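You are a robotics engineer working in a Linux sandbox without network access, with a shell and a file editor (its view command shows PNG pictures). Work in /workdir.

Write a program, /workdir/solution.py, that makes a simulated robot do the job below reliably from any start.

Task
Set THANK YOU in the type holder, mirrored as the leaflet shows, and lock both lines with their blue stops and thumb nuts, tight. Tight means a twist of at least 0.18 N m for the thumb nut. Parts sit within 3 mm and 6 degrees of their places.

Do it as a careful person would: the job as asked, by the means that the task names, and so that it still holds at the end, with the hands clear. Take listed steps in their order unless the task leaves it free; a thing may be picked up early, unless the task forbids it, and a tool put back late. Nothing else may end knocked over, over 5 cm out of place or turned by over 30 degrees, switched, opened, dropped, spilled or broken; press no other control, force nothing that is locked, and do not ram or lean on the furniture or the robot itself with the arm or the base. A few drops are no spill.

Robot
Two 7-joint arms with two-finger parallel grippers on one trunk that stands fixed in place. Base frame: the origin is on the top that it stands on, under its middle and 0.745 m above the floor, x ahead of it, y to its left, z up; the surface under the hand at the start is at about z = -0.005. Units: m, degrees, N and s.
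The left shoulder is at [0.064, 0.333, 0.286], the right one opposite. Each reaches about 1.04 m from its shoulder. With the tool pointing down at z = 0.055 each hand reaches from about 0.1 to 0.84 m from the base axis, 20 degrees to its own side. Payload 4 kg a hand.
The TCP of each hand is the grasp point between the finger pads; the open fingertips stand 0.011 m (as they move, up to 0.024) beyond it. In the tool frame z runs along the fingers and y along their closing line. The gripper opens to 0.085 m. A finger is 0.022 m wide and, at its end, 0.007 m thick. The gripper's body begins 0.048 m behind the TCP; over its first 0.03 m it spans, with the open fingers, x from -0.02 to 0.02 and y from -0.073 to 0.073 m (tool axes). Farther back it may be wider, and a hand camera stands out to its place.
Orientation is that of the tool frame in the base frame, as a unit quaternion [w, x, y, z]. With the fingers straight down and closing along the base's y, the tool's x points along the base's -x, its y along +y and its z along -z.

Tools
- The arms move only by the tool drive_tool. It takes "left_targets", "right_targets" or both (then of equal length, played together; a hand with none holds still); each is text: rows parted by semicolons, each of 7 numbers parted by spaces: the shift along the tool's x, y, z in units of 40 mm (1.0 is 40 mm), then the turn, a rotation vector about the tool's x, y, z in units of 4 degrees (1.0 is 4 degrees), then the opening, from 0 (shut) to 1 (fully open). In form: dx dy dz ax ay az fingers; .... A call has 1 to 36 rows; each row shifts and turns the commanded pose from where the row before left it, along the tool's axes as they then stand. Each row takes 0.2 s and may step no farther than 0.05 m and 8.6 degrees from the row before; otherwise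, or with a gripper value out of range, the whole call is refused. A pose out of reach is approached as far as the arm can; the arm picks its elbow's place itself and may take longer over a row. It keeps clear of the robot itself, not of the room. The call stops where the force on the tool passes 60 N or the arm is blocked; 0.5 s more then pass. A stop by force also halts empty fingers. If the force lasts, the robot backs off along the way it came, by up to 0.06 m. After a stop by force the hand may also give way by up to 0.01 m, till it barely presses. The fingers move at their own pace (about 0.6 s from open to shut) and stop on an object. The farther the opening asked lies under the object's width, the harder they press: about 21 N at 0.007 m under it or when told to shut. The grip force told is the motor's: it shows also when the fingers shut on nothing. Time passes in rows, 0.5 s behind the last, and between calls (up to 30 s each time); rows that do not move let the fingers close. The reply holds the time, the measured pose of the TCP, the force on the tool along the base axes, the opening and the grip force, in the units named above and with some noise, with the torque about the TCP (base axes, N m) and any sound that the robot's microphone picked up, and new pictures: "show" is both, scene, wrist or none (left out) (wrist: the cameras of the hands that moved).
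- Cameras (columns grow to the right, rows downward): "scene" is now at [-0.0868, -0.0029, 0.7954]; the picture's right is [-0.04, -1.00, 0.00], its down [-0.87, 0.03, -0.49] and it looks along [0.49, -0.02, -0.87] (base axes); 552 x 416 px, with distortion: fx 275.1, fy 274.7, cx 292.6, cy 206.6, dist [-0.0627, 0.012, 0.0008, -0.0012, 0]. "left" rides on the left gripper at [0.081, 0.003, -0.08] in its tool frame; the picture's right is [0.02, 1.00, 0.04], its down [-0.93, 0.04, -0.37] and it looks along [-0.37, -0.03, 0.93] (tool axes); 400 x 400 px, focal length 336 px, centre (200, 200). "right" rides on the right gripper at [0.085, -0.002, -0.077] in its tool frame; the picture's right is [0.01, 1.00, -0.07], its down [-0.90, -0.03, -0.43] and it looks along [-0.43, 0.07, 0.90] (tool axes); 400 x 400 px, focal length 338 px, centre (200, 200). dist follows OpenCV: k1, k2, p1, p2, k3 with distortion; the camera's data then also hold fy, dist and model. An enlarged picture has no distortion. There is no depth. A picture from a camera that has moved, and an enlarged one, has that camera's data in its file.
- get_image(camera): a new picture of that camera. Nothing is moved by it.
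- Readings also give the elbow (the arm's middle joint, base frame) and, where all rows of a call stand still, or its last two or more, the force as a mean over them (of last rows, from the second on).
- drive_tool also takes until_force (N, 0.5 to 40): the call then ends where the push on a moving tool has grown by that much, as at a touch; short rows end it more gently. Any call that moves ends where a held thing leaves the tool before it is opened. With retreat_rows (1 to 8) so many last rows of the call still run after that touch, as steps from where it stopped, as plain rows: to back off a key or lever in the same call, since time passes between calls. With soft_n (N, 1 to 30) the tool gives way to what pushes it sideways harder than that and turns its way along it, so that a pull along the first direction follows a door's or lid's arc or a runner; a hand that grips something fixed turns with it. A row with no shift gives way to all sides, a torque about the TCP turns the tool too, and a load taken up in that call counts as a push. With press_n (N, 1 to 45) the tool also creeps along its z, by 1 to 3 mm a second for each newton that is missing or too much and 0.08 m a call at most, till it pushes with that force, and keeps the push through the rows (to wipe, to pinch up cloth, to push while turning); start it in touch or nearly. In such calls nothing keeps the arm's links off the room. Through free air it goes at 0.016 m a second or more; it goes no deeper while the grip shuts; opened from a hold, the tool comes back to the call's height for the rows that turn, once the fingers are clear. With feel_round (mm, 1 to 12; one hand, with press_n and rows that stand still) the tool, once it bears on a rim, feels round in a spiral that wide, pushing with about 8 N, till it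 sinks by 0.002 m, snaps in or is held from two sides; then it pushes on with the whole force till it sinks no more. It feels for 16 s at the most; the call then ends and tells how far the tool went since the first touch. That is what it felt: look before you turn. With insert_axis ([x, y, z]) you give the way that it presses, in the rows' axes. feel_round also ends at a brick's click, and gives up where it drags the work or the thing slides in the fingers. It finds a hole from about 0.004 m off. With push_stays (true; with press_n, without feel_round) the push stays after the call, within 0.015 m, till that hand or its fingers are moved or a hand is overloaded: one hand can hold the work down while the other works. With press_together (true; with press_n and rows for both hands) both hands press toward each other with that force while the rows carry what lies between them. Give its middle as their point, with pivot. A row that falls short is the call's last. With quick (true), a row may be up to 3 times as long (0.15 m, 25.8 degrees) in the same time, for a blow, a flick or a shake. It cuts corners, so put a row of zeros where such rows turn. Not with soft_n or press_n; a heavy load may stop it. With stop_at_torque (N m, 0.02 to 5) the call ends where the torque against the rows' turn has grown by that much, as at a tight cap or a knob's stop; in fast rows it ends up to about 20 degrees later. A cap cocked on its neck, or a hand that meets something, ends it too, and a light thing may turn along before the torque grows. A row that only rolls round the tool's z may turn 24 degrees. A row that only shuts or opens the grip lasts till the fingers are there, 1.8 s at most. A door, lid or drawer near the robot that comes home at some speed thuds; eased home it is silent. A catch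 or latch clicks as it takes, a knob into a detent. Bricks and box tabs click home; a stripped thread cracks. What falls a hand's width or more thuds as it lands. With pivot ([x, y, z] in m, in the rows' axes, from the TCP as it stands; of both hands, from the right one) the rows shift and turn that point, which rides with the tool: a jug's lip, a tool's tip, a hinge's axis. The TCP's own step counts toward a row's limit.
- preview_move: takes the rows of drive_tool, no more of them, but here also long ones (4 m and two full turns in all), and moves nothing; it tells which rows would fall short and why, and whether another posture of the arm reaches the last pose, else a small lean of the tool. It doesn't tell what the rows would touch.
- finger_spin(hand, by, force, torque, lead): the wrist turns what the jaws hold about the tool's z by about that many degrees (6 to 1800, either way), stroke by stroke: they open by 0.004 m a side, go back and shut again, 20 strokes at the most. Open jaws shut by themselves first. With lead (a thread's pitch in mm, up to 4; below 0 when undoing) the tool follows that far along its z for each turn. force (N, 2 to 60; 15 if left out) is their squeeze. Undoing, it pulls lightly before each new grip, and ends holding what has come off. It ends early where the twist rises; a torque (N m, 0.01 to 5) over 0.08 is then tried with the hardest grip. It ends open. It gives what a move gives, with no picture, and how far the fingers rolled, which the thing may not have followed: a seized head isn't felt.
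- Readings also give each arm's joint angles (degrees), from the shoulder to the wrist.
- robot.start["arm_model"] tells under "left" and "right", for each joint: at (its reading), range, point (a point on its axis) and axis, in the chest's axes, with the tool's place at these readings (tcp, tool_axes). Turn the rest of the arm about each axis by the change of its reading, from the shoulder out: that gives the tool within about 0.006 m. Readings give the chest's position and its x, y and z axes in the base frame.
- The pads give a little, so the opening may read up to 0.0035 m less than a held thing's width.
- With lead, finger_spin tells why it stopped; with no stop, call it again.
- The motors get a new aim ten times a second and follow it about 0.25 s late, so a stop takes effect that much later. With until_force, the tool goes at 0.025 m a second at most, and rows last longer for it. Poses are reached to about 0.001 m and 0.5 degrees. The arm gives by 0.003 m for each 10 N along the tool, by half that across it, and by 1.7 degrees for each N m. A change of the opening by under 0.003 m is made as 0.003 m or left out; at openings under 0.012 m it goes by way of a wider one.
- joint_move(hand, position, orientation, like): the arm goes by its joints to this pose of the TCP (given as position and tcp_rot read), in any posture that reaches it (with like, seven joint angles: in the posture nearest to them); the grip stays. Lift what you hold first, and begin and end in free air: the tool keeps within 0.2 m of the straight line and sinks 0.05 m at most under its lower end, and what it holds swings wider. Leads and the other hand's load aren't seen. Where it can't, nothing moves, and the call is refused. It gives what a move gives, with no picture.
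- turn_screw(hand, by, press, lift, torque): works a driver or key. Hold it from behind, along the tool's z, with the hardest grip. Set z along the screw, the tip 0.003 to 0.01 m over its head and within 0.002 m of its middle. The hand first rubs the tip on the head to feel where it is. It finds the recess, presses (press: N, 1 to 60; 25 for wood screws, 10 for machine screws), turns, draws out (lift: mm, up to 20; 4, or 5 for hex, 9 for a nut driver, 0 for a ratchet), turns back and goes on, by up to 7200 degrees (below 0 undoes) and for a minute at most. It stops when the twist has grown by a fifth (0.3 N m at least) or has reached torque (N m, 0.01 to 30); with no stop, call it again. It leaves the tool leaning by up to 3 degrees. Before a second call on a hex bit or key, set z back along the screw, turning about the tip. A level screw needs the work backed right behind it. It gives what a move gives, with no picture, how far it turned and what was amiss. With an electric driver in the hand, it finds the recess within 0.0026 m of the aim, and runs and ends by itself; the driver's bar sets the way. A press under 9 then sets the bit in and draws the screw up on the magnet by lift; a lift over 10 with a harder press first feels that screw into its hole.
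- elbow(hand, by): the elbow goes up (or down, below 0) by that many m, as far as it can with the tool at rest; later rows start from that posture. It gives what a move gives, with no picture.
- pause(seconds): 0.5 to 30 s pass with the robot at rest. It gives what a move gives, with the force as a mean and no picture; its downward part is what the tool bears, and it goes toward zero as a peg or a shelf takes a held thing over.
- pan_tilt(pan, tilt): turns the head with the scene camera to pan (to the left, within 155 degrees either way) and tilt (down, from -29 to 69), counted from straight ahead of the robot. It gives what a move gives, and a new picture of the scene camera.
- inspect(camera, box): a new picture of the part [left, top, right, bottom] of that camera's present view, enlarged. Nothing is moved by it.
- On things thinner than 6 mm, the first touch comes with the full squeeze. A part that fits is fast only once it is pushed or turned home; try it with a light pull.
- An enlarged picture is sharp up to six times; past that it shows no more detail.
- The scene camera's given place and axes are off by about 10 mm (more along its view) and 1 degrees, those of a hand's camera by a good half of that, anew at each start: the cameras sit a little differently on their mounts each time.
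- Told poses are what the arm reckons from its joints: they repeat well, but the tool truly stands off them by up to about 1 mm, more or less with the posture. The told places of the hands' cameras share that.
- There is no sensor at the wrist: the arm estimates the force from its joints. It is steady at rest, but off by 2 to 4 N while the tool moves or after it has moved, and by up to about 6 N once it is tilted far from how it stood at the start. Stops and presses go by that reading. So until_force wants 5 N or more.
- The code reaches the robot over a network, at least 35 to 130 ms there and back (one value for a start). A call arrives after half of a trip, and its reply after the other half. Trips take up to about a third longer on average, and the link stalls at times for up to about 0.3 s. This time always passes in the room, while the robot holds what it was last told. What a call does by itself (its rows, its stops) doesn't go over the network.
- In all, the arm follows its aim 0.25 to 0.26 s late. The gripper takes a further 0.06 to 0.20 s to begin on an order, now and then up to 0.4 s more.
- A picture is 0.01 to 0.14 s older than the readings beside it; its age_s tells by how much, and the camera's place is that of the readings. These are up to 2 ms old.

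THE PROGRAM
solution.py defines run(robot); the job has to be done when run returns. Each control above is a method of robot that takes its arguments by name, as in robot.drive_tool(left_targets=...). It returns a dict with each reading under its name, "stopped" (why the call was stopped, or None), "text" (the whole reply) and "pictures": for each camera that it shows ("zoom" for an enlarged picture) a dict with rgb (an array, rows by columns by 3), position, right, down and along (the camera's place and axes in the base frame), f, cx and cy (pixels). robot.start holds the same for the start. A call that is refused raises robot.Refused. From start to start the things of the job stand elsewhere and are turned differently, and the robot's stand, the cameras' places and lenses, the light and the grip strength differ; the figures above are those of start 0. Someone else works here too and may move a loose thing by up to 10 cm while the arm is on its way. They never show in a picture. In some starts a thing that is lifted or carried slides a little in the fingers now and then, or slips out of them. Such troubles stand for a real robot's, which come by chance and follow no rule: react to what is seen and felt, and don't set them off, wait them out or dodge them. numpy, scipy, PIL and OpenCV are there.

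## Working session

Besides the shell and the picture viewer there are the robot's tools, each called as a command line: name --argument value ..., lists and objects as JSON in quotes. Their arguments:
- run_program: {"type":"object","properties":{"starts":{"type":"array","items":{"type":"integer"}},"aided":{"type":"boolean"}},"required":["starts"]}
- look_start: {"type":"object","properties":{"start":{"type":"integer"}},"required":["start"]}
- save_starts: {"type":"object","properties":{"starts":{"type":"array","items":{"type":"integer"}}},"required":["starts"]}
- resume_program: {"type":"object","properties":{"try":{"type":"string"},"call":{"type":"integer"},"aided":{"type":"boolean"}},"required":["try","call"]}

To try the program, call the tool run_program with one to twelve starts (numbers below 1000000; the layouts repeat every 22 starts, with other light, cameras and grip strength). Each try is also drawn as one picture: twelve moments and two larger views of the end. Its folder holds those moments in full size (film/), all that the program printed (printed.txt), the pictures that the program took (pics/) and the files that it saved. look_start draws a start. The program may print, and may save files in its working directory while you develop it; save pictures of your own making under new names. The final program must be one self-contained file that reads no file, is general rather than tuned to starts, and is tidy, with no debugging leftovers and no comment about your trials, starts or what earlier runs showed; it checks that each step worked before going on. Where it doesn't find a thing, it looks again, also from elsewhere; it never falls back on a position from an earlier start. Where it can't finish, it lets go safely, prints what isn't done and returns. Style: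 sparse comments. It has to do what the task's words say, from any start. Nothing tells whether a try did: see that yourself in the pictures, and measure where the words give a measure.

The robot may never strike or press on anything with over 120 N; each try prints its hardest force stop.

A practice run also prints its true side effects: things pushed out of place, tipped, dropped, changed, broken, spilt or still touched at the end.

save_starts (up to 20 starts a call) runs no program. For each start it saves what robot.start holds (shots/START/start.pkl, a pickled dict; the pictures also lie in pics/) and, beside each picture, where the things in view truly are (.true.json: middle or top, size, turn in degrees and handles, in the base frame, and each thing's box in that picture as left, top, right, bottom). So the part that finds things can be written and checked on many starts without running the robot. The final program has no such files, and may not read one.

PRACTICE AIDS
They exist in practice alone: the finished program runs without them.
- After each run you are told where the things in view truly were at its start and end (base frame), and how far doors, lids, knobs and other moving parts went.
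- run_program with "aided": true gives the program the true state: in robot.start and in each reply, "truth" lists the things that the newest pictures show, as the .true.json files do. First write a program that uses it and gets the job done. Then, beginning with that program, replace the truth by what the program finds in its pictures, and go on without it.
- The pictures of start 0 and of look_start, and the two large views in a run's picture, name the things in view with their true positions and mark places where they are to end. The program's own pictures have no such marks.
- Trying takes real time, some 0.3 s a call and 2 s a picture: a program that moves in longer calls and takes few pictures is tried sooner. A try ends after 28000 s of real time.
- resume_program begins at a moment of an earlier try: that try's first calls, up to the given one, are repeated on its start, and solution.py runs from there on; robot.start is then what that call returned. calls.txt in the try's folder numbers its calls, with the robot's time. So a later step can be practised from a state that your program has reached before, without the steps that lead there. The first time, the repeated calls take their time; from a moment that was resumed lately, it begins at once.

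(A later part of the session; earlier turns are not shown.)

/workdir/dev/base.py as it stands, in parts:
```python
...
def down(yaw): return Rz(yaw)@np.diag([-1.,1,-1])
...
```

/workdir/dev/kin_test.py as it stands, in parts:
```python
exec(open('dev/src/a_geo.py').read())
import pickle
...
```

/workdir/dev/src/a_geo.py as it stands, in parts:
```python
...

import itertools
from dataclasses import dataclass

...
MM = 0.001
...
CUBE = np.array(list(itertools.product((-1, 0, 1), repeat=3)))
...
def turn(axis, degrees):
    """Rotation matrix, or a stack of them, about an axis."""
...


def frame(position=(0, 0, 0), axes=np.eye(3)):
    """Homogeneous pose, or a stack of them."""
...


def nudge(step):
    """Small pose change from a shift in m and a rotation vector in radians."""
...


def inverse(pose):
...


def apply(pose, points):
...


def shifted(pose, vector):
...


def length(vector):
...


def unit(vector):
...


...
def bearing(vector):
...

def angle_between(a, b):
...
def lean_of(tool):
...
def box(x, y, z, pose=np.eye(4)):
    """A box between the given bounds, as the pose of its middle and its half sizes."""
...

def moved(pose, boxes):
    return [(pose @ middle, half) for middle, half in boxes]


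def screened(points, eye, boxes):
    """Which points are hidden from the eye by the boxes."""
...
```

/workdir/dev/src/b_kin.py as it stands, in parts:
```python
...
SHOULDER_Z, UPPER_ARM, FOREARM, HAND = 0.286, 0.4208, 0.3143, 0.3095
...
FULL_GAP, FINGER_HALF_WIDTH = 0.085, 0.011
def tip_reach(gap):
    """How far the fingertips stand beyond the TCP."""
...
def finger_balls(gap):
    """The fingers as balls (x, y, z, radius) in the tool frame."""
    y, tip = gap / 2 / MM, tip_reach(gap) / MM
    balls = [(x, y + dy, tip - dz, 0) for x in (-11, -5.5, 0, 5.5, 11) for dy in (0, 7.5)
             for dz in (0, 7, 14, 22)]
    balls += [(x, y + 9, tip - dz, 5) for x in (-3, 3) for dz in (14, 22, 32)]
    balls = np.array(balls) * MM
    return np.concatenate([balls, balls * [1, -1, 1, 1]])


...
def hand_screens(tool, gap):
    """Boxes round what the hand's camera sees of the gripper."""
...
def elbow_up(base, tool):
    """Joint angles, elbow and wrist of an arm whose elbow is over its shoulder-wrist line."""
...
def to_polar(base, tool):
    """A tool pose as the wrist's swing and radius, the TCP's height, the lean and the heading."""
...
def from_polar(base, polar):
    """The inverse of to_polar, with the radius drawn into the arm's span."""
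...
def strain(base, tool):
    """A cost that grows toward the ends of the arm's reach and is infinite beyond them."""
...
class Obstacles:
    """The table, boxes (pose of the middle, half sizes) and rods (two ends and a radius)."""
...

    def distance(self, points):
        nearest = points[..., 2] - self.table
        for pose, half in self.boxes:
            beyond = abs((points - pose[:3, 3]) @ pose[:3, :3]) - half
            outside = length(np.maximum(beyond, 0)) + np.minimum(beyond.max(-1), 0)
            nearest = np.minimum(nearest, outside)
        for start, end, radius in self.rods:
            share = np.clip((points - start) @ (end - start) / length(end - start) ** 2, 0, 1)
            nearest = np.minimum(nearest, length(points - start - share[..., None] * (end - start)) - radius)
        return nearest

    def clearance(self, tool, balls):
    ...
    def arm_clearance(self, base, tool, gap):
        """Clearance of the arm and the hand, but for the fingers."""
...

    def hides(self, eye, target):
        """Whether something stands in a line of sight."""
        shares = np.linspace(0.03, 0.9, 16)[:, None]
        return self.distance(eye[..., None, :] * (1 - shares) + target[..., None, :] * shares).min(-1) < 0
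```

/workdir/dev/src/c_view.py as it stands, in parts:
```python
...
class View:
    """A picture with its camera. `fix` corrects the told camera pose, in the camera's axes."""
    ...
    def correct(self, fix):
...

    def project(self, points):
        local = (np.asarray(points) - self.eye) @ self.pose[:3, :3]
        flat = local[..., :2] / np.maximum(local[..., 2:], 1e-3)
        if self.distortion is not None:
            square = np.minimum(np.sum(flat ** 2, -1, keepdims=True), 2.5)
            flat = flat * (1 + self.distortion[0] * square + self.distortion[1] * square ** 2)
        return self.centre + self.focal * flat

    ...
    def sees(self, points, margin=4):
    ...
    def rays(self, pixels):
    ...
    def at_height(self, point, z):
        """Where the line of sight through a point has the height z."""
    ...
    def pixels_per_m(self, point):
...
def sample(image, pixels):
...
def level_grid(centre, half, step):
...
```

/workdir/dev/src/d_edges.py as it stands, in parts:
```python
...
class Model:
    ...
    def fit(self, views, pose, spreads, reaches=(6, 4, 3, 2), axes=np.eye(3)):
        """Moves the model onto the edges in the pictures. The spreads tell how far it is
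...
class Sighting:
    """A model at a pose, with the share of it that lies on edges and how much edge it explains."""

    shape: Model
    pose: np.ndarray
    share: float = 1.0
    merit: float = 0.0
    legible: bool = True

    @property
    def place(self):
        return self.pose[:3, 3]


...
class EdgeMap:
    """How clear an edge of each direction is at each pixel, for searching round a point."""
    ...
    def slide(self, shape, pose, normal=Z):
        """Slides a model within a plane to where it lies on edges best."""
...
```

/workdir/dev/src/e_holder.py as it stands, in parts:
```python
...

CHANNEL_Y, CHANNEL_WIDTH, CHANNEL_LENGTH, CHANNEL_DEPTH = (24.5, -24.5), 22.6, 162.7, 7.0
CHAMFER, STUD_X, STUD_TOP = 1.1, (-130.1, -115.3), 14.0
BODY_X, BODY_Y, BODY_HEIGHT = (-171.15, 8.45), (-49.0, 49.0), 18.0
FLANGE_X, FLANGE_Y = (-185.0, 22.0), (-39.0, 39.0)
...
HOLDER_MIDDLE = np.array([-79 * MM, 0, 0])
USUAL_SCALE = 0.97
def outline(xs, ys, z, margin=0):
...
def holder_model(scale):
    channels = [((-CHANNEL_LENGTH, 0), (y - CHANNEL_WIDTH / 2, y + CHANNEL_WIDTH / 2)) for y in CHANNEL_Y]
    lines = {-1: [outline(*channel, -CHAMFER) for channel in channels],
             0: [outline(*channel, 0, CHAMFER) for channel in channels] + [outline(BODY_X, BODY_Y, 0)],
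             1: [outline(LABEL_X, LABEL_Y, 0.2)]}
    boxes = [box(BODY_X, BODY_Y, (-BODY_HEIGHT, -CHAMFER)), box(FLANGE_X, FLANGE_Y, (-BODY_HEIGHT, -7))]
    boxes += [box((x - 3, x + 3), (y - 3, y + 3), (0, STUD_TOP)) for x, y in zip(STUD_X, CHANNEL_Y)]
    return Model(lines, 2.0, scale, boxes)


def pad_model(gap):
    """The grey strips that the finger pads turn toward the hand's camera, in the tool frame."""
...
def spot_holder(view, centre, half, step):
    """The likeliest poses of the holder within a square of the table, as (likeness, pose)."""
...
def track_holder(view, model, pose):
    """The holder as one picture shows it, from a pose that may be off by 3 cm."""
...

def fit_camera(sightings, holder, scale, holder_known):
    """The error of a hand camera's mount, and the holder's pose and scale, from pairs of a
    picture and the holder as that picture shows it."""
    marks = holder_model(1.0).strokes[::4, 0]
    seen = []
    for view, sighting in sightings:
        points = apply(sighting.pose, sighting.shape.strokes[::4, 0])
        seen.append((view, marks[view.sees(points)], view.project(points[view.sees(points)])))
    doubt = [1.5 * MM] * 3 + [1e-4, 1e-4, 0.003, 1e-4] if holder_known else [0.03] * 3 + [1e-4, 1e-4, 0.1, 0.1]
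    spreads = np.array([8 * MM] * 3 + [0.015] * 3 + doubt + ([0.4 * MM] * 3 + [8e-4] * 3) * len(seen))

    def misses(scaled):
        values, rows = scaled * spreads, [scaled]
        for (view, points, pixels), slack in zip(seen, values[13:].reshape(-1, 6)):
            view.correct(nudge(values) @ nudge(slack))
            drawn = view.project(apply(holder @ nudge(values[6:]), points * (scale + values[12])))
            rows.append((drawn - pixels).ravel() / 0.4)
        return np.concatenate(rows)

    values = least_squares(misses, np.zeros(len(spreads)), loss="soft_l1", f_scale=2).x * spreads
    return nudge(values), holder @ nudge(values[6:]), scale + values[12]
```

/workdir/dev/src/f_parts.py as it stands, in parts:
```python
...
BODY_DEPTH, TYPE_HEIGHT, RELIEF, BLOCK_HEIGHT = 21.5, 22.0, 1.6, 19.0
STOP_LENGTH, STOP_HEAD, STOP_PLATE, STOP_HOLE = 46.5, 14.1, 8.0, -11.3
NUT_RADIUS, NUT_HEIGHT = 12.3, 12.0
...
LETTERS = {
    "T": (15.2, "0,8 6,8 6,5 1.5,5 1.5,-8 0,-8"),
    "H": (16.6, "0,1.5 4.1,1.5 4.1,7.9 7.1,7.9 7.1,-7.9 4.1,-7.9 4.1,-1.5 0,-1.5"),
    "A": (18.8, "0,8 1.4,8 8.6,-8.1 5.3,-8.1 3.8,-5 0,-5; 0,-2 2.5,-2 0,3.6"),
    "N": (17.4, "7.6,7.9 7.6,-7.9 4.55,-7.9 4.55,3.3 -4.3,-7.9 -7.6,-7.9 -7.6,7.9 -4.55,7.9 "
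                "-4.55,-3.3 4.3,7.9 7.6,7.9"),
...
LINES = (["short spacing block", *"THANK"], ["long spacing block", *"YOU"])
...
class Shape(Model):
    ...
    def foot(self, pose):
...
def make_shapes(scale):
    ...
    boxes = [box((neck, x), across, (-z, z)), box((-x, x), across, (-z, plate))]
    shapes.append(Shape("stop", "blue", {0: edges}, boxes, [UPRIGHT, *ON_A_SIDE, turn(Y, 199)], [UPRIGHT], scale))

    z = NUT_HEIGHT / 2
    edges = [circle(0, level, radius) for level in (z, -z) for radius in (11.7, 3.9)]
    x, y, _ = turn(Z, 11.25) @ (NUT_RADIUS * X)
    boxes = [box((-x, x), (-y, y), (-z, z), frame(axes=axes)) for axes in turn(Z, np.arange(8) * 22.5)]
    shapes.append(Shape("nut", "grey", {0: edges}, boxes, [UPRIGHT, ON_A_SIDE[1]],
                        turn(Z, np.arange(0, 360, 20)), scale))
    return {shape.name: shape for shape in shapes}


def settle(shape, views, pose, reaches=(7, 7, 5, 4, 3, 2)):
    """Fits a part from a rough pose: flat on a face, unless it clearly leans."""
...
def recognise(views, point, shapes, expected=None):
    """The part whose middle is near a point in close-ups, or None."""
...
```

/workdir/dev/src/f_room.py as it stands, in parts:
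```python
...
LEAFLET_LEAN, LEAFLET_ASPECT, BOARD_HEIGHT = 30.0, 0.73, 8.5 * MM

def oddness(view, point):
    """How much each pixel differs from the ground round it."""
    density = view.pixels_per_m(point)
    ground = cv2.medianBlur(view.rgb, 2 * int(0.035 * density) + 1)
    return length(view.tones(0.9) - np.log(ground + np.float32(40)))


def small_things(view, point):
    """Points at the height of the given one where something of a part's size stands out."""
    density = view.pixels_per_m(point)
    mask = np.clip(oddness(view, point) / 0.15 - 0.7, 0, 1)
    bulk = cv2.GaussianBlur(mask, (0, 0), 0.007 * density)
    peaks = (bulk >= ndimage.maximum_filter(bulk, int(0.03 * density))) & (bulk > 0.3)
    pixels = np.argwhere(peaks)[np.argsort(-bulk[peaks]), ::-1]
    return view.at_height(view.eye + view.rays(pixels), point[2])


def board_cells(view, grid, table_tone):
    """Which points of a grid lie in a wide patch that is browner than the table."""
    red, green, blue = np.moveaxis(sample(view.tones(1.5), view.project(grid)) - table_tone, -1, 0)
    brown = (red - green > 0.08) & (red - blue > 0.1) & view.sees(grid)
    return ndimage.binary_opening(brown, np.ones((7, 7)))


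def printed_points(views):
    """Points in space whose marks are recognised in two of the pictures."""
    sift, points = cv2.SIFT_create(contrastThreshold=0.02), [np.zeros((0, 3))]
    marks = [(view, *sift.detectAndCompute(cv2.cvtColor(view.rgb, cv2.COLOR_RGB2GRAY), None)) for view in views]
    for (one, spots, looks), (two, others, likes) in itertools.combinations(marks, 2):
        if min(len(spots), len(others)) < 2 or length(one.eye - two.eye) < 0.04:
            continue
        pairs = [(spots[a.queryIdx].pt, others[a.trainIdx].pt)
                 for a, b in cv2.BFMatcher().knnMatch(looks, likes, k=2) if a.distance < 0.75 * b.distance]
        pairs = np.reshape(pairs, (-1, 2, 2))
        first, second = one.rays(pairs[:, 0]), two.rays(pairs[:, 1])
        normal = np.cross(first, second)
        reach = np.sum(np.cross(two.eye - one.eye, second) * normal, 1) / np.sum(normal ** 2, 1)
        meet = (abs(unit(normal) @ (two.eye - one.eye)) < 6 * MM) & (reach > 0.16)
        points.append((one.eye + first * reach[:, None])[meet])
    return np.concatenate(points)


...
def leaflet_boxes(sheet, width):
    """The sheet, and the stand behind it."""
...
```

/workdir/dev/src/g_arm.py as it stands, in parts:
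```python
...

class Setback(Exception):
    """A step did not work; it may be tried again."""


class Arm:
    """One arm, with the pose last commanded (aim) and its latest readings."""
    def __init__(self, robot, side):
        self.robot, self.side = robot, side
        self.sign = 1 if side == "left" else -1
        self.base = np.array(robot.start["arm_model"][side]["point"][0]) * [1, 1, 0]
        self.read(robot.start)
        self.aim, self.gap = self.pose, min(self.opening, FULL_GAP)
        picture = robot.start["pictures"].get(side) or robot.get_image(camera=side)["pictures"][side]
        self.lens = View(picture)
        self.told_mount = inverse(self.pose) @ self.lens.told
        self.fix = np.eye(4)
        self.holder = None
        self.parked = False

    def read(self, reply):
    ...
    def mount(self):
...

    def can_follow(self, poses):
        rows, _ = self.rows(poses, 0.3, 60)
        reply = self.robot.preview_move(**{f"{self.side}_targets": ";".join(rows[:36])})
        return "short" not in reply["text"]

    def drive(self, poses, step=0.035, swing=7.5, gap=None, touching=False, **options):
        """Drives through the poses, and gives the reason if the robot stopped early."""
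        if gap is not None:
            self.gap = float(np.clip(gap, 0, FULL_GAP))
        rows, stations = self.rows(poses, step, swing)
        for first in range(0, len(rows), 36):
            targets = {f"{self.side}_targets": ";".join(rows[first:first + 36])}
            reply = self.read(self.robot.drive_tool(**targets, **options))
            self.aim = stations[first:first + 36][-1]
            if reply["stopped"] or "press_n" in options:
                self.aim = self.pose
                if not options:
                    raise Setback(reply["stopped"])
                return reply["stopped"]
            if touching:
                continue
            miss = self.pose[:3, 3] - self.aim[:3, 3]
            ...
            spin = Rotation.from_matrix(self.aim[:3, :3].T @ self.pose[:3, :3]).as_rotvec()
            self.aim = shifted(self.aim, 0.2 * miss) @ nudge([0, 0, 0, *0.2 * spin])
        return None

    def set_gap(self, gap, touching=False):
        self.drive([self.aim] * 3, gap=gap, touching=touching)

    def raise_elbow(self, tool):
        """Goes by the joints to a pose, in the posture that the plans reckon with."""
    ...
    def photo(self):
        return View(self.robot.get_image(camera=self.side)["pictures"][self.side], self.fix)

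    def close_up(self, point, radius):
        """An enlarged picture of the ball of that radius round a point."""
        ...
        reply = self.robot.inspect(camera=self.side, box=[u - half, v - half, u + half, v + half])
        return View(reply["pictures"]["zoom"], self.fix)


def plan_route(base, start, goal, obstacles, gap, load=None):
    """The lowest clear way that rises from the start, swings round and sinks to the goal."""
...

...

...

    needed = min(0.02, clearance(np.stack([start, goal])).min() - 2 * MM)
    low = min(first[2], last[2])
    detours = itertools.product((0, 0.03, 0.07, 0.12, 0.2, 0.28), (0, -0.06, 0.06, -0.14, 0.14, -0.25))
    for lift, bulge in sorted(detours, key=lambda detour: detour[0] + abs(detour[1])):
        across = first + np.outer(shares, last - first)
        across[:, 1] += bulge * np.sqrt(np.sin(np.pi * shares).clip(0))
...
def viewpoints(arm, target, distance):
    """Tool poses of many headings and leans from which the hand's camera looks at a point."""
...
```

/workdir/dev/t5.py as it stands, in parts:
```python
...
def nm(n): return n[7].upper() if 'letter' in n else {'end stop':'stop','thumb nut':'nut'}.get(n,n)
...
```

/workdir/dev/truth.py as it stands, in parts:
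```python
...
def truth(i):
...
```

View /workdir/dev/a.png

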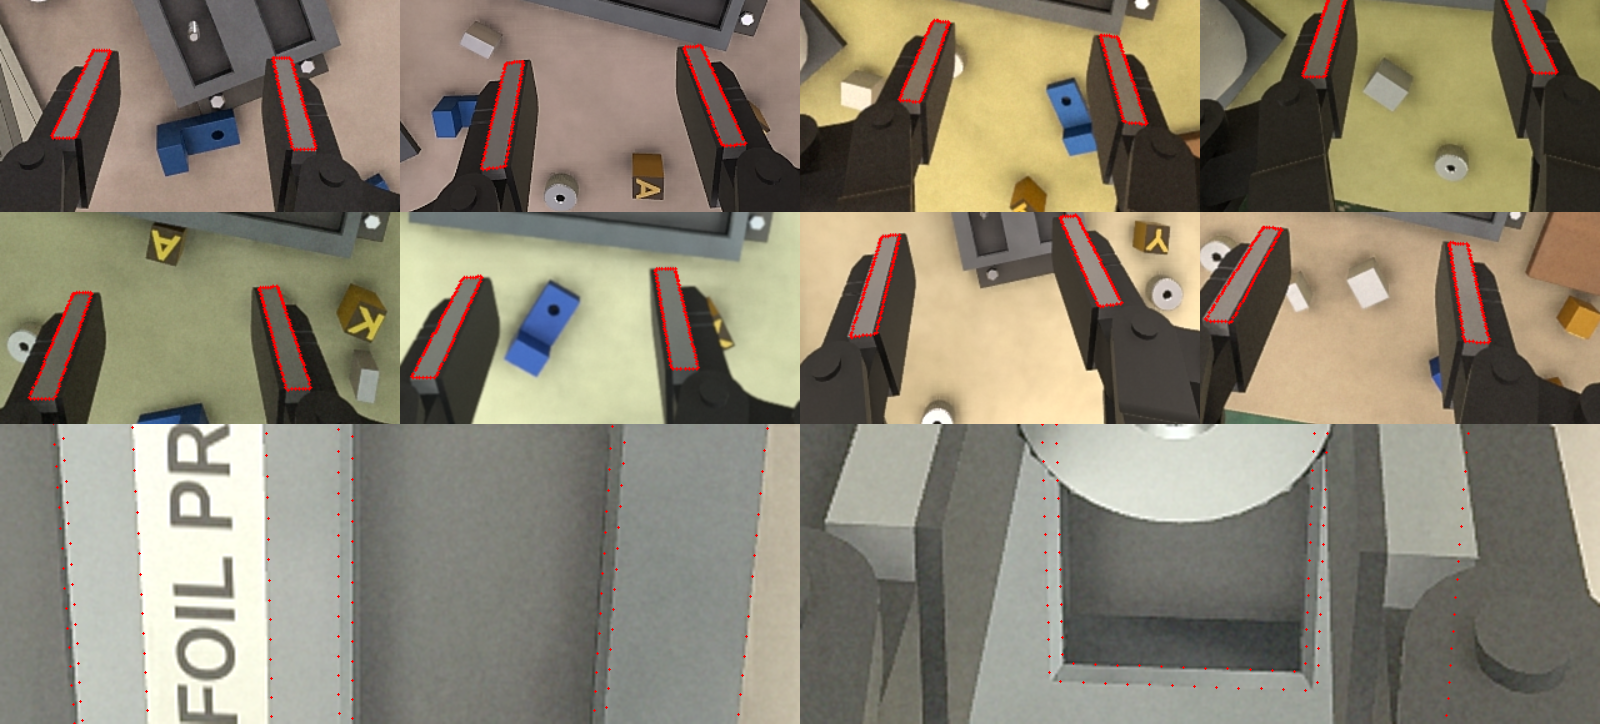

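```bash
cd /workdir; python3 - <<'E'
p='dev/src/e_holder.py';s=open(p).read()
s=s.replace("(24.5, -24.5), 22.6, 162.7, 7.0","(24.5, -24.5), 22.8, 162.7, 7.0").replace("CHAMFER, STUD_X, STUD_TOP = 1.1, (-130.1, -115.3), 14.0","CHAMFER_WIDTH, CHAMFER_DEPTH = 1.0, 1.8\nSTUD_X, STUD_TOP = (-130.1, -115.3), 14.0")
s=s.replace("outline(*channel, -CHAMFER)","outline(*channel, -CHAMFER_DEPTH)").replace("0, CHAMFER)","0, CHAMFER_WIDTH)").replace("(-BODY_HEIGHT, -CHAMFER)","(-BODY_HEIGHT, -CHAMFER_DEPTH)").replace("(-49.0, 49.0), 18.0","(-49.0, 49.0), 18.3")
s=s[:s.index("def fit_camera")]+'''def fit_camera(sightings, holder, scale, holder_known, finger=None):
    """The error of a hand camera's mount, and the holder's pose and scale, from pairs of a picture
    and the holder as it shows there. `finger` is one point as told and as seen, in the camera's axes."""
    marks, seen = holder_model(1.0).strokes[::6, 0], []
    for view, sighting in sightings:
        points = apply(sighting.pose, sighting.shape.strokes[::6, 0])
        seen.append((view, marks[view.sees(points)], view.project(points[view.sees(points)])))
    doubt = [1.5 * MM] * 3 + [0, 0, 0.003, 0] if holder_known else [0.03] * 3 + [0, 0, 0.1, 0.1]
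    spreads = np.array([8 * MM] * 3 + [0.015] * 3 + doubt + ([0.4 * MM] * 3 + [8e-4] * 3) * len(seen))

    def misses(scaled):
        values, rows = scaled * spreads, [scaled]
        for (view, points, pixels), slack in zip(seen, values[13:].reshape(-1, 6)):
            view.correct(nudge(values) @ nudge(slack))
            drawn = view.project(apply(holder @ nudge(values[6:]), points * (scale + values[12])))
            rows.append((drawn - pixels).ravel() / 0.4)
        if finger:
            rows.append(np.cross(apply(inverse(nudge(values)), finger[0]), unit(finger[1])) / (0.08 * MM))
        return np.concatenate(rows)

    values = least_squares(misses, np.zeros(len(spreads)), loss="soft_l1", f_scale=2).x * spreads
    return nudge(values), holder @ nudge(values[6:]), scale + values[12]


def finger_offset(view, tool, gap):
    """Where the finger pads seem to be off their place, in the tool's axes."""
    pads, bare = pad_model(gap), view.behind([], keep=False)
    start = EdgeMap(bare, tool[:3, 3], 6 * MM).slide(pads, tool, tool[:3, 0]).pose
    return apply(inverse(tool), pads.fit([bare], start, [0, 3, 3, 0, 0, 0], axes=tool[:3, :3]).place)
'''
open(p,'w').write(s)

p='dev/src/c_view.py';s=open(p).read()
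s=s.replace('''    def project(self''','''    def behind(self, boxes, keep=True):
        """The same picture, with other things known to block the view."""
        view = copy.copy(self)
        view.screens = self.screens * keep + list(boxes)
        return view

    def project(self''')
open(p,'w').write(s)

p='dev/src/a_geo.py';s=open(p).read()
s=s.replace("import itertools","import copy\nimport itertools")
s=s.replace('''def moved(''','''def rod_box(start, end, radius):
    axes = Rotation.align_vectors([end - start], [Z])[0].as_matrix()
    return frame((start + end) / 2, axes), np.array([radius, radius, length(end - start) / 2])


def moved(''')
open(p,'w').write(s)

p='dev/src/b_kin.py';s=open(p).read()
s=s.replace('''    balls = [(x, y + dy, tip - dz, 0) for x in (-11, -5.5, 0, 5.5, 11) for dy in (0, 7.5)
             for dz in (0, 7, 14, 22)]
''','''    balls = [(x, y + dy, tip - dz, 0) for x in (-11, 11) for dy in (0, 2.5, 5, 7.5) for dz in (0, 5, 9, 13, 17, 22)]
    balls += [(x, y + dy, tip, 0) for x in (-5.5, 0, 5.5) for dy in (0, 7.5)]
''')
s=s.replace('''    def distance(self, points):''','''    def near(self, point, radius):
        boxes = [item for item in self.boxes if Obstacles(-1, [item]).distance(point) < radius]
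        rods = [item for item in self.rods if Obstacles(-1, [], [item]).distance(point) < radius]
        return Obstacles(self.table, boxes, rods)

    def distance(self, points):''')
s=s[:s.index("\n    def hides")]
open(p,'w').write(s)

p='dev/src/f_parts.py';s=open(p).read()
s=s.replace("np.arange(0, 360, 20)), scale","np.arange(0, 360, 30)), scale")
open(p,'w').write(s)

p='dev/src/f_room.py';s=open(p).read()
a=s.index("def board_cells");b=s.index("def printed_points")
s=s[:a]+'''class TableMap:
    """Where round the holder the table has been seen bare, and where the type board lies."""

    STEP = 0.01

    def __init__(self, centre):
        self.cells = level_grid(centre, 0.66, self.STEP)
        self.range = length(self.cells - centre)
        self.bare, self.brown = np.zeros((2, *self.range.shape), bool)

    def update(self, view):
        seen = view.sees(self.cells)
        known = seen & (self.bare if self.bare.any() else abs(self.range - 0.17) < 0.05)
        if known.sum() < 60:
            return
        tones = sample(view.tones(1.5), view.project(self.cells))
        red, green, blue = np.moveaxis(tones - np.median(tones[known], 0), -1, 0)
        plain = (abs(red - green) < 0.05) & (abs(blue - green) < 0.08) & (abs(green) < 0.4)
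        self.bare[seen] = plain[seen]
        self.brown[seen] = ((red - green > 0.08) & (red - blue > 0.1))[seen]

    def room(self):
        """How far the bare table reaches round each cell."""
        return ndimage.distance_transform_edt(self.bare) * self.STEP

    def board(self):
        labels, count = ndimage.label(ndimage.binary_opening(self.brown & (self.range < 0.5), np.ones((4, 4))))
        boxes = []
        for label in range(1, count + 1):
            patch = self.cells[labels == label]
            middle, sides, heading = cv2.minAreaRect(patch[:, :2].astype(np.float32))
            if 0.07 < max(sides) < 0.3:
                x, y = np.array(sides) / 2 + 2 * MM
                pose = frame([*middle, patch[0, 2]], turn(Z, heading))
                boxes.append(box((-x, x), (-y, y), (0, BOARD_HEIGHT + MM), pose))
        return boxes


'''+s[b:]
a=s.index("def oddness");b=s.index("class TableMap")
s=s[:a]+'''def small_things(view, point):
    """Points at the height of the given one where something of a part's size stands out."""
    density = view.pixels_per_m(point)
    ground = cv2.medianBlur(view.rgb, 2 * int(0.035 * density) + 1)
    oddness = length(view.tones(0.9) - np.log(ground + np.float32(40)))
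    bulk = cv2.GaussianBlur(np.clip(oddness / 0.15 - 0.7, 0, 1), (0, 0), 0.007 * density)
    peaks = (bulk >= ndimage.maximum_filter(bulk, int(0.03 * density))) & (bulk > 0.3)
    pixels = np.argwhere(peaks)[np.argsort(-bulk[peaks]), ::-1]
    return view.at_height(view.eye + view.rays(pixels), point[2])


'''+s[b:]
open(p,'w').write(s)

p='dev/src/g_arm.py';s=open(p).read()
s=s.replace("        self.parked = False\n","        self.readings = 1\n")
s=s.replace('''            if reply["stopped"] or "press_n" in options:
                self.aim = self.pose
''','''            if reply["stopped"] or "press_n" in options:
                self.aim, self.readings = self.pose, 1
''')
s=s.replace('''> 2:
                self.aim = self.pose
''','''> 2:
                self.aim, self.readings = self.pose, 1
''')
s=s.replace('''            self.aim = shifted(self.aim, 0.2 * miss) @ nudge([0, 0, 0, *0.2 * spin])''','''            self.readings = min(self.readings + 1, 5)
            self.aim = shifted(self.aim, miss / self.readings) @ nudge([0, 0, 0, *spin / self.readings])''')
a=s.index("    def can_follow");b=s.index("    def drive(")
s=s[:a]+s[b:]
s=s.replace('''    def set_gap(self, gap, touching=False):
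        self.drive([self.aim] * 3, gap=gap, touching=touching)

    def raise_elbow(self, tool):''','''    def set_gap(self, gap):
        self.drive([self.aim] * 2, gap=gap, touching=True)

    def raise_elbow(self):
        if abs(self.joints[2]) > 20:
            rise = elbow_up(self.base, self.pose)[1][2] - self.elbow[2]
            if rise > 0.01:
                with suppress(self.robot.Refused):
                    self.read(self.robot.elbow(hand=self.side, by=rise))

    def take_posture(self, tool):''')
s=s.replace('''        return View(self.robot.get_image(camera=self.side)["pictures"][self.side], self.fix)''','''        picture = self.robot.get_image(camera=self.side)["pictures"][self.side]
        return View(picture, self.fix, hand_screens(self.pose, self.opening))''')
s=s.replace('''return View(reply["pictures"]["zoom"], self.fix)''','''return View(reply["pictures"]["zoom"], self.fix, hand_screens(self.pose, self.opening))''').replace("def close_up(self, point, radius):","def close_up(self, point, radius=0.045):")
s=s.replace("    low = min(first[2], last[2])\n","    low = min(first[2], last[2])\n    if length((goal - start)[:2, 3]) > 0.06:\n        low = max(low, obstacles.table + CRUISE * (obstacles.table < 0.1))\n")
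s=s.replace("class Setback","CRUISE = 0.12\n\n\nclass Setback")
open(p,'w').write(s)
E
sed -i 's/^from dataclasses/from contextlib import suppress\nfrom dataclasses/' dev/src/a_geo.py
cat > dev/src/h_plan.py <<'E'


# ---------------------------------------------------------------- planning

PICK_PLAY, RELEASE_PLAY, SPIN_PLAY = 11 * MM, 7 * MM, 6 * MM
BACK_OFF = frame(-0.055 * Z)
OVERLOOK = frame([-0.03, 0, -0.1])
ACROSS_Y, ACROSS_X, ACROSS_Z = np.eye(3), turn(Z, 90), turn(X, 90)


class Grips:
    """Ways to hold a part across one of its axes: tool poses in its frame, and their costs."""

    def __init__(self, shape, across):
        half = abs(shape.half @ across)
        self.width = 2 * half[1]
        u, v = np.meshgrid(*(np.arange(0.35 * MM - h, h, 0.7 * MM) for h in half[::2]))
        face = np.column_stack([u.ravel(), 0 * u.ravel(), v.ravel()])
        solid, side = Obstacles(-1, shape.boxes), (half[1] - 0.02 * MM) * Y
        face = face[np.all(solid.distance(np.stack([face + side, face - side]) @ across.T) < 0, 0)]
        shift, depth = (w.reshape(-1, 1) * MM for w in np.meshgrid(np.arange(-12, 12.1, 1.5), np.arange(6, 23, 1.2)))
        tools, costs = [], []
        for axes in turn(Y, np.arange(0, 360, 10)):
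            x, _, z = (face @ axes).T
            touched = (abs(x - x.mean() - shift) < FINGER_HALF_WIDTH) & (z < z.min() + depth - MM)
            weights = touched / np.maximum(touched.sum(1, keepdims=True), 1)
            spread = np.sqrt(abs(weights @ (x ** 2 + z ** 2) - (weights @ x) ** 2 - (weights @ z) ** 2)) / MM
            lever = (weights @ x - x.mean()) / MM
            off_centre = abs(lever - shift[:, 0] / MM)
            good = (touched.sum(1) >= min(100, 0.33 * len(face))) & (off_centre < 6.8)
            places = (x.mean() + shift) * X + (z.min() + depth - tip_reach(self.width)) * Z
            for flip in turn(Z, [0, 180]):
                tools.append(frame(axes=across @ axes) @ frame(places[good], flip))
                costs.append(60 / spread[good] + 0.1 * off_centre[good] ** 2 + 0.2 * abs(lever[good]))
        self.tools, self.costs = np.concatenate(tools), np.concatenate(costs)


@dataclass(eq=False)
class Slot:
    """A part's place in the holder's frame, and the part once it is there."""

    shape: Shape
    line: int
    pose: np.ndarray
    part: Sighting = None
    tight: bool = False

    def __str__(self):
        return f"the {self.shape.name} of line {self.line + 1}"


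def make_slots(shapes, scale):
    """All places, in the leaflet's order: spacing blocks, letters, stops, nuts."""
    blocks, letters, stops, nuts = [], [], [], []
    for line, names in enumerate(LINES):
        end = np.array([0, CHANNEL_Y[line], -CHANNEL_DEPTH]) * scale * MM
        stud = end + STUD_X[line] * scale * MM * X
        for name in names:
            shape = shapes[name]
            (letters if name in LETTERS else blocks).append(Slot(shape, line, frame(end + shape.half * [-1, 0, 1])))
            end = end - (2 * shape.half[0] + 0.05 * MM) * X
        stops.append(Slot(shapes["stop"], line, frame(stud + (BLOCK_HEIGHT / 2 * Z - STOP_HOLE * X) * scale * MM)))
        nuts.append(Slot(shapes["nut"], line, frame(stud + (STOP_PLATE + NUT_HEIGHT / 2) * scale * MM * Z)))
    return blocks + letters + stops + nuts


@dataclass(eq=False)
class Plan:
    """Which arm holds a part how, and where the part goes: into a slot, or onto the table."""

    cost: float
    arm: Arm
    grip: np.ndarray
    width: float
    goal: np.ndarray
    slot: Slot = None


def cheapest(plans):
    return min((plan for plan in plans if plan and np.isfinite(plan.cost)), key=lambda plan: plan.cost, default=None)


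class World:
    """What is known of the table, and the plans that follow from it."""

    def __init__(self, arms):
        self.arms = arms
        self.table, self.scale = TALLEST, USUAL_SCALE
        self.holder = self.holder_model = self.map = None
        self.shapes, self.slots, self.parts, self.leaflet, self.board = {}, [], [], [], []
        self.failures = []
        self._grips = {}

    def grips(self, shape, across=ACROSS_Y):
        key = shape.name, across.tobytes()
        if key not in self._grips:
            self._grips[key] = Grips(shape, across)
        return self._grips[key]

    def loose_parts(self):
        return [part for part in self.parts if all(slot.part is not part for slot in self.slots)]

    def part_boxes(self, without=None):
        return [item for part in self.parts if part is not without for item in moved(part.pose, part.shape.boxes)]

    def rods(self, arm):
        """The arms' columns, the head's mast and the other arm."""
        rods = [(0 * Z, 0.3 * Z, 0.05), (0.3 * Z, np.array([-0.14, 0, 0.85]), 0.06)]
        for other in self.arms:
            rods += [(other.base, other.base + 0.3 * Z, 0.049)] + other.rods() * (other is not arm)
        return rods

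    def screens(self, arm, tool):
        """What may block the view of a hand's camera, but for the hand."""
        _, elbow, wrist = elbow_up(arm.base, tool)
        own = [(arm.base + SHOULDER_Z * Z, elbow, 0.06), (elbow, wrist, 0.05)]
        return self.leaflet + [rod_box(*rod) for rod in self.rods(arm) + own]

    def obstacles(self, arm, without=None):
        boxes = self.leaflet + self.board + self.part_boxes(without)
        boxes += [box((-0.053, 0.053), (-0.053, 0.053), (-0.02, 0.003), frame(other.base)) for other in self.arms]
        if self.holder_model:
            boxes += moved(shifted(self.holder, (CHAMFER_DEPTH + 1) * MM * Z), self.holder_model.boxes)
        return Obstacles(self.table + 1.5 * MM, boxes, self.rods(arm))

    def costs(self, arm, tools, gaps, obstacles, lean_cost):
        """How awkward it is to stand at each tool pose and to come and go from there."""
        flat = tools.reshape(-1, 4, 4)
        cost = np.where((lean_of(flat) < 63) & (abs(flat[:, 2, 1]) < 0.45), lean_cost * lean_of(flat), np.inf)
        close = obstacles.near(flat[:, :3, 3].mean(0), np.ptp(flat[:, :3, 3], axis=0).max() / 2 + 0.05)

        def fingers(poses):
            room = np.min([close.clearance(poses, finger_balls(gap)) for gap in gaps], 0) / MM
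            return np.where(room > 0.6, 2.5 * np.maximum(2.5 - room, 0), np.inf)

        def hand(poses):
            room = obstacles.arm_clearance(arm.base, poses, max(gaps)) / MM
            return np.where(room > 7, 0.5 * np.maximum(22 - room, 0), np.inf)

        def failed(poses):
            return sum(25 * (length(poses[:, :3, 3] - pose[:3, 3]) < 0.05) * (angle_between(poses, pose) < 8)
                       for other, pose in self.failures if other is arm)

        tests = [lambda poses: np.where(Obstacles(obstacles.table).clearance(poses, finger_balls(gaps[0])[::6]) > 0,
                                        0, np.inf),
                 lambda poses: strain(arm.base, poses), fingers, hand, failed,
                 lambda poses: 0.2 * strain(arm.base, poses @ BACK_OFF),
                 lambda poses: 0.2 * strain(arm.base, shifted(poses, 0.04 * Z)),
                 lambda poses: 0.2 * fingers(poses @ frame(-0.015 * Z)),
                 lambda poses: 0.2 * hand(poses @ BACK_OFF)]
        for test in tests:
            live = np.isfinite(cost)
            if live.any():
                cost[live] += test(flat[live])
        return cost.reshape(tools.shape[:-2])

    def pick_costs(self, arm, part, grips):
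        """For each grip: its cost, and the part's symmetry that gives it."""
        twins = part.shape.symmetries if part.shape.name == "nut" else part.shape.symmetries[:1]
        costs = self.costs(arm, part.pose @ twins[:, None] @ grips.tools, [grips.width, grips.width + PICK_PLAY],
                           self.obstacles(arm, part), 0.25)
        return costs.min(0) + grips.costs, twins[costs.argmin(0)]

    def place_costs(self, arm, slot, tools, width, part=None):
        """For each grip: the cost of setting a part in a slot, and its pose in the holder."""
        obstacles = self.obstacles(arm, part)
        if slot.shape.name != "nut":
            # The fingers have to keep off the neighbours, however those stand across the channel.
            obstacles.boxes += [(self.holder @ other.pose, other.shape.half + [0, 3 * MM, RELIEF * MM])
                                for other in self.slots if other.part and other.line == slot.line]
        goals = slot.pose @ slot.shape.symmetries
        costs = self.costs(arm, self.holder @ goals[:, None] @ tools, [width, width + RELEASE_PLAY], obstacles, 0.5)
        return costs.min(0), goals[costs.argmin(0)]

    def plan_setting(self, part, slot, active):
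        """The best way to take a part straight to its slot, and the best that the slot allows."""
        grips, plans, ideals = self.grips(slot.shape), [], []
        for arm in self.arms:
            change = 12 * (arm is not active) + 12 * (arm.holder is None)
            place, goals = self.place_costs(arm, slot, grips.tools, grips.width, part)
            ideals.append(Plan(np.min(place + grips.costs) + change, arm, None, 0, None))
            if part.legible and np.isfinite(place).any():
                pick, twins = self.pick_costs(arm, part, grips)
                k = np.argmin(pick + place)
                plans.append(Plan(pick[k] + place[k] + change, arm, twins[k] @ grips.tools[k], grips.width,
                                  goals[k] @ inverse(twins[k]), slot))
        return cheapest(plans), cheapest(ideals)

    def free_spots(self, arm, taker):
        """A few bare places, with their costs, for one arm to put a part and the taker to fetch it."""
        room = self.map.room()
        cells, room = self.map.cells[room > 0.035], room[room > 0.035]
        around = self.obstacles(arm)
        clear = Obstacles(-1, around.boxes, around.rods).distance(cells + 0.01 * Z)
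        cost = 200 * np.maximum(0.12 - clear, 0) + 400 * np.maximum(0.07 - room, 0)
        cost += 15 * length(cells - self.holder[:3, 3]) + np.where(clear > 0.04, 0, np.inf)
        for other in (arm, taker):
            cost += 300 * np.maximum(abs(length(cells - other.base) - 0.46) - 0.1, 0)
        spots = []
        while len(spots) < 3 and np.isfinite(cost).any():
            spots.append((cost.min(), cells[np.argmin(cost)]))
            cost[length(cells - spots[-1][1]) < 0.08] = np.inf
        return spots

    def plan_rest(self, arm, taker, part, tools, costs, width):
        """The best of some grips and the best free place to put a part, as upright as it can be."""
        shape, plans, obstacles = part.shape, [], self.obstacles(arm, part)
        spots, headings = self.free_spots(arm, taker), turn(Z, np.arange(0, 360, 20))
        rests = {tuple(np.round(axes[2], 2) + 0): axes
                 for axes in (rest @ twin[:3, :3] for twin in shape.symmetries for rest in shape.rests)}
        for axes in rests.values():
            upright = max((axes @ twin[:3, :3])[2, 2] for twin in shape.symmetries)
            lying = frame(-shape.foot(frame(axes=axes)) * Z, axes)
            held = lying @ tools
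            fine = (Obstacles(0).clearance(held, finger_balls(width)) > 2.2 * MM) & (lean_of(held) < 63)
            order = np.flatnonzero(fine)[np.argsort((costs + 0.25 * lean_of(held))[fine])]
            _, firsts = np.unique(np.round(tools[order, :3, 0], 2), axis=0, return_index=True)
            chosen = order[np.sort(firsts)[:14]]
            for spot_cost, spot in spots if len(chosen) else ():
                goals = frame(spot, headings) @ lying
                total = self.costs(arm, goals[:, None] @ tools[chosen], [width, width + PICK_PLAY], obstacles, 0.25)
                facing = goals[:, :3, 0 if upright > 0.9 else 2] @ unit(spot - taker.base)
                total += costs[chosen] + 12 * abs(facing)[:, None] + spot_cost + 150 * (1 - upright)
                g, k = np.unravel_index(np.argmin(total), total.shape)
                plans.append(Plan(total[g, k], arm, tools[chosen[k]], width, goals[g]))
        return cheapest(plans)

    def plan_relay(self, part, taker):
        plans = []
        for arm, across in itertools.product(self.arms, (ACROSS_Y, ACROSS_X, ACROSS_Z)):
            grips = self.grips(part.shape, across)
            pick, twins = self.pick_costs(arm, part, grips)
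            pick += 20 * (arm is not taker) + 4 * (across is not ACROSS_Y)
            good = np.isfinite(pick)
            if good.any():
                plans.append(self.plan_rest(arm, taker, part, (twins @ grips.tools)[good], pick[good], grips.width))
        return cheapest(plans)

    def plan_strokes(self, slot, active):
        """The arm and grip that turn a nut farthest without meeting the stop's head. The plan's
        goal holds the angles between which the hand can turn."""
        grips, plans, angles = self.grips(slot.shape), [], np.arange(-60, 61, 3)
        nut, gaps = self.holder @ slot.pose, [grips.width, grips.width + SPIN_PLAY]
        for arm in self.arms:
            obstacles = self.obstacles(arm, slot.part)
            obstacles.boxes = [(pose, half + 0.8 * MM) for pose, half in obstacles.boxes]
            rough = grips.costs + self.costs(arm, nut @ grips.tools, gaps, obstacles, 0.5)
            for k in [k for k in np.argsort(rough)[:60] if np.isfinite(rough[k])]:
                tools = nut @ frame(axes=turn(Z, angles)) @ grips.tools[k]
                runs, _ = ndimage.label(np.isfinite(self.costs(arm, tools, gaps, obstacles, 0)))
                free = angles[runs == runs[len(angles) // 2]]
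                cost = rough[k] + 900 / (np.ptp(free) + 1) + 8 * (arm is not active)
                plans.append(Plan(cost, arm, grips.tools[k], grips.width, free[[-1, 0]], slot))
        return cheapest(plans)
E
sed -i 's/^LEAFLET_LEAN, LEAFLET_ASPECT, BOARD_HEIGHT = .*/LEAFLET_LEAN, LEAFLET_ASPECT = 30.0, 0.73\nBOARD_HEIGHT, TALLEST = 8.5 * MM, 0.3/' dev/src/f_room.py
cat > dev/src/i_look.py <<'E'


# ---------------------------------------------------------------- looking round

class Unfinished(Exception):
    """The job cannot go on."""


class Scout:
    """Moves the arms through free air and finds out where things are."""

    def __init__(self, robot):
        self.robot = robot
        self.arms = [Arm(robot, "left"), Arm(robot, "right")]
        self.world = World(self.arms)
        self.arm = None

    def get_ready(self):
        """Lifts both hands over everything on the table."""
        for arm in self.arms:
            polar = to_polar(arm.base, arm.aim)
            polar[2] = max(polar[2], TALLEST + 0.08)
            arm.drive([from_polar(arm.base, polar)])
            polar[1:3] = 0.4, TALLEST + 0.15
            arm.drive([from_polar(arm.base, polar)], gap=0.03)
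            polar[3:] = 0
            arm.take_posture(from_polar(arm.base, polar + [20 * arm.sign, 0, 0, 0, 0, 0]))

    def use(self, arm):
        """Makes an arm the working one, with the other out of its way."""
        if arm is not self.arm:
            self.arm = self.arms[arm is self.arms[0]]
            self.travel(from_polar(self.arm.base, [110 * self.arm.sign, 0.4, TALLEST + 0.15, 0, 0, 0]))
            self.arm = arm
        if arm.holder is None and self.world.slots:
            self.calibrate()

    def travel(self, goal, load=None):
        arm = self.arm
        route = plan_route(arm.base, arm.aim, goal, self.world.obstacles(arm), max(arm.gap, arm.opening), load)
        if route is None:
            raise Setback("there is no clear way")
        for first in range(0, len(route), 30):
            arm.drive(route[first:first + 30])
            arm.raise_elbow()

    def stands(self, target, distances):
        """Safe tool poses that look at a point, their cameras' poses and the costs of going there."""
        arm, obstacles = self.arm, self.world.obstacles(self.arm)
        tools = np.concatenate([viewpoints(arm, target, distance) for distance in distances])
        cameras = tools @ arm.mount()
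        cost = strain(arm.base, tools) + 100 * abs(length(cameras[:, :3, 3] - target) - distances[0])
        cost += 0.08 * abs(to_polar(arm.base, tools) - to_polar(arm.base, arm.aim))[:, 5] + 0.1 * lean_of(tools)
        safe = (np.isfinite(cost) & (obstacles.arm_clearance(arm.base, tools, arm.gap) > 0.03)
                & (obstacles.clearance(tools, finger_balls(arm.gap)[::5]) > 0.025))
        return tools[safe], cameras[safe], cost[safe]

    def look(self, target, distances, direction=-Z, heading=None, size=0.02):
        """Points the hand's camera at a target, as nearly along a direction as it can."""
        tools, cameras, cost = self.stands(target, distances)
        cost += np.degrees(np.arccos(np.clip(unit(target - cameras[:, :3, 3]) @ unit(direction), -1, 1)))
        if heading is not None and len(tools):
            cost += 0.6 * abs(to_polar(self.arm.base, tools)[:, 5] - heading)
        clear = (k for k in np.argsort(cost) if not screened(
            target + size * CUBE[1::3], cameras[k, :3, 3], self.world.screens(self.arm, tools[k])).any())
        for k in itertools.islice(clear, 4):
            with suppress(Setback):
                self.travel(tools[k])
                return True
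        return False

    def photo(self):
        return self.arm.photo().behind(self.world.screens(self.arm, self.arm.pose))

    def close_up(self, point, radius=0.045):
        return self.arm.close_up(point, radius).behind(self.world.screens(self.arm, self.arm.pose))

    def scene_views(self):
        yield View(self.robot.get_image(camera="scene")["pictures"]["scene"])
        for pan in (0, -60, 60, -120, 120):
            yield View(self.robot.pan_tilt(pan=pan, tilt=60)["pictures"]["scene"])

    def find_holder(self, first_view):
        model = holder_model(USUAL_SCALE)
        for scene in itertools.chain([first_view], self.scene_views()):
            for likeness, pose in spot_holder(scene, [0.25, 0, 0.012], 0.7, 0.004):
                middle = apply(pose, HOLDER_MIDDLE)
                if likeness < 0.45:
                    continue
                self.use(min(self.arms, key=lambda arm: abs(length(middle - arm.base) - 0.42)))
                if self.look(middle, [0.48, 0.52], size=0.04):
                    view = self.photo()
                    found = track_holder(view, model, spot_holder(view, middle, 0.06, 0.002)[0][1])
                    if found.share > 0.7:
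                        middle = view.at_height(apply(found.pose, HOLDER_MIDDLE), middle[2])
                        self.world.holder = frame(middle, turn(Z, bearing(found.pose[:, 0]))) @ frame(-HOLDER_MIDDLE)
                        return
        raise Unfinished("the type holder was not found")

    def find_leaflet(self):
        """Looks beside the holder for the leaflet, which stands tall, and gives the pictures."""
        for side in turn(Z, [0, 180, 90, -90]):
            axes, views = self.world.holder[:3, :3] @ side, []
            for along in (-0.08, 0.02, 0.12):
                target = apply(self.world.holder, HOLDER_MIDDLE) + axes @ [along, 0.25, 0.12]
                if self.look(target, [0.5, 0.45, 0.4], axes @ [0, 0.6, -1], size=0.06):
                    views.append(self.photo())
            if self.note_leaflet(views, 0, 0.02):
                return views
        return []

    def note_leaflet(self, views, table, margin):
        for view in views:
            view.correct(self.arm.fix)
        found = find_leaflet(views, table)
        if found:
            self.world.leaflet = [(pose, half + margin) for pose, half in leaflet_boxes(*found)]
        return found

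    def calibrate(self):
        """Learns how the working arm's camera truly sits, from views of the holder and the fingers."""
        arm, world, shots = self.arm, self.world, []
        arm.gap = 0.035
        for heading, distance, aside, slant in ((-85, 0.24, (0.03, 0), (0, 0)), (-45, 0.32, (-0.05, 0), (0.35, 0)),
                                                (0, 0.24, (0, -0.03), (-0.5, 0)), (0, 0.24, (0, 0), (0.3, 0)),
                                                (45, 0.32, (0.06, 0), (0, 0.4)), (85, 0.24, (-0.02, 0), (0, 0))):
            target = apply(world.holder, HOLDER_MIDDLE + [*aside, 0])
            if self.look(target, [distance, distance + 0.05], world.holder[:3, :3] @ [*slant, -1], heading):
                shots.append((self.photo().behind(world.part_boxes()), arm.pose, arm.opening))
        holder, scale, finger = world.holder, world.scale, None
        for _ in range(3):
            sightings = [(view, track_holder(view, holder_model(scale), holder)) for view, _, _ in shots]
            sightings = [pair for pair in sightings if pair[1].share > 0.68]
            if len(sightings) < 2:
                raise Setback("the holder does not show clearly")
            arm.fix, holder, scale = fit_camera(sightings, holder, scale, bool(world.slots), finger)
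            for view, _, _ in shots:
                view.correct(arm.fix)
            pad = np.array([0.0107, 0, 0.005])
            seen = pad + np.median([finger_offset(*shot) for shot in shots], 0)
            finger = apply(inverse(arm.told_mount), pad), apply(inverse(arm.mount()), seen)
        arm.holder = holder
        return scale

    def get_bearings(self):
        world = self.world
        first_view = next(self.scene_views())
        self.get_ready()
        self.find_holder(first_view)
        leaflet_views = self.find_leaflet()
        world.table = 0.05
        world.scale = retry(self.calibrate, 2)
        world.holder, world.holder_model = self.arm.holder, holder_model(world.scale)
        world.table = world.holder[2, 3] - BODY_HEIGHT * world.scale * MM
        self.note_leaflet(leaflet_views, world.table, 0.003)
        world.shapes = make_shapes(world.scale)
        world.slots = make_slots(world.shapes, world.scale)
        world.map = TableMap(apply(world.holder, HOLDER_MIDDLE) * [1, 1, 0] + world.table * Z)
        self.survey(lambda: len(world.parts) >= len(world.slots), self.likely_cells(), 0.42)

    def likely_cells(self, beyond=0.0):
        """Weights for the search: high on the stretch of table along the holder."""
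        world = self.world
        x, y, _ = np.moveaxis(apply(inverse(world.holder), world.map.cells) - HOLDER_MIDDLE, -1, 0)
        weights = np.where((abs(x) < 0.46) & (abs(y + 0.03) < 0.24), 1.2 - world.map.range, beyond)
        fixed = Obstacles(-1, world.leaflet, world.rods(self.arm))
        return weights * (world.map.range < 0.64) * (fixed.distance(world.map.cells + 0.01 * Z) > 0.02)

    def survey(self, satisfied, weights, distance):
        """Looks over the weighted cells of the table for parts, till it is satisfied."""
        cells, weights = self.world.map.cells[::2, ::2] + 0.012 * Z, weights[::2, ::2].copy()
        skipped, doubtful = np.zeros(weights.shape, bool), []
        self.arm.gap = 0.02
        for _ in range(16):
            demand = ndimage.gaussian_filter(weights, 5, mode="constant") * (weights > 0) * ~skipped
            if satisfied() or demand.max() < 0.004:
                break
            target = cells[np.unravel_index(np.argmax(demand), demand.shape)]
            skipped |= length(cells - target) < 0.05
            if self.overlook(target, distance, cells[weights > 0], weights[weights > 0]):
                view = self.photo()
                self.world.map.update(view)
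                weights[view.sees(cells[..., None, :] + 0.018 * CUBE[1::6], 8).all(-1)] = 0
                for point in small_things(view, target):
                    if not satisfied() and sum(length(point - other) < 0.015 for other in doubtful) < 2:
                        doubtful += [point] * self.examine(view, point)
        return satisfied()

    def overlook(self, target, distance, cells, weights):
        """Goes where the camera has the target and as many other cells as possible in view."""
        tools, cameras, cost = self.stands(target, [distance, 0.8 * distance])
        local = apply(inverse(cameras), cells)
        u, v = local[..., 0] / local[..., 2], local[..., 1] / local[..., 2]
        steep = unit(cameras[:, None, :3, 3] - cells)[..., 2] > 0.7
        worth = weights * (0.2 + np.exp(-(length(cells - target) / 0.15) ** 2))
        covered = (abs(u) < 0.52) & (v > -0.52) & (v < 0.15) & steep
        gains = {k: (covered[k] & ~screened(cells, cameras[k, :3, 3], self.world.screens(self.arm, tools[k])))
                 @ worth / (60 + cost[k]) for k in np.argsort(-(covered @ worth) / (60 + cost))[:120]}
        for k in sorted(gains, key=gains.get, reverse=True)[:3]:
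            if gains[k] > 0:
                with suppress(Setback):
                    self.travel(tools[k])
                    return True
        return False

    def examine(self, view, point):
        """Looks closely at something new, notes it if it is a part, and tells if it stays doubtful."""
        world = self.world
        known = any(length(view.at_height(part.place, point[2]) - point) < part.shape.half.max() + 6 * MM
                    for part in world.parts)
        in_holder = apply(inverse(world.holder), point) / MM / world.scale
        on_holder = BODY_X[0] < in_holder[0] < BODY_X[1] and abs(in_holder[1]) < BODY_Y[1]
        on_base = any(max(abs(point - arm.base)[:2]) < 0.055 for arm in self.arms)
        if known or on_holder or on_base or length(point - world.holder[:3, 3]) > 0.7:
            return False
        if not view.sees(point + 0.01 * CUBE[1::6]).all():
            return False
        return not self.note(recognise([self.close_up(point)], point, world.shapes.values()))

    def note(self, part):
        """Adds a part to those known, in place of what was thought to be there."""
        world = self.world
        if not part or any(slot.part and length(slot.part.place - part.place) < 8 * MM for slot in world.slots):
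            return None
        part.pose = shifted(part.pose, max(world.table - MM - part.shape.foot(part.pose), 0) * Z)
        for other in world.loose_parts():
            if length((other.place - part.place)[:2]) < 0.012:
                world.parts.remove(other)
        world.parts.append(part)
        return part

    def forget(self, part):
        if part in self.world.parts:
            self.world.parts.remove(part)

    def read_letter(self, part):
        """Looks from its sides at a letter whose face was not seen, and gives what is known then."""
        shapes, eyes = [self.world.shapes[name] for name in LETTERS], []
        sides = [sign * axis for axis in part.pose[:3, 2::-1].T if abs(axis[2]) < 0.5 for sign in (1, -1)]
        for side in sides:
            if self.look(part.place, [0.22, 0.26, 0.32], -Z - side, size=0.01):
                view = self.close_up(part.place).behind(self.world.part_boxes(part))
                found = recognise([view], part.place, shapes)
                if found and found.legible:
                    self.forget(part)
                    return self.note(found)
                eyes.append(unit(view.eye - part.place))
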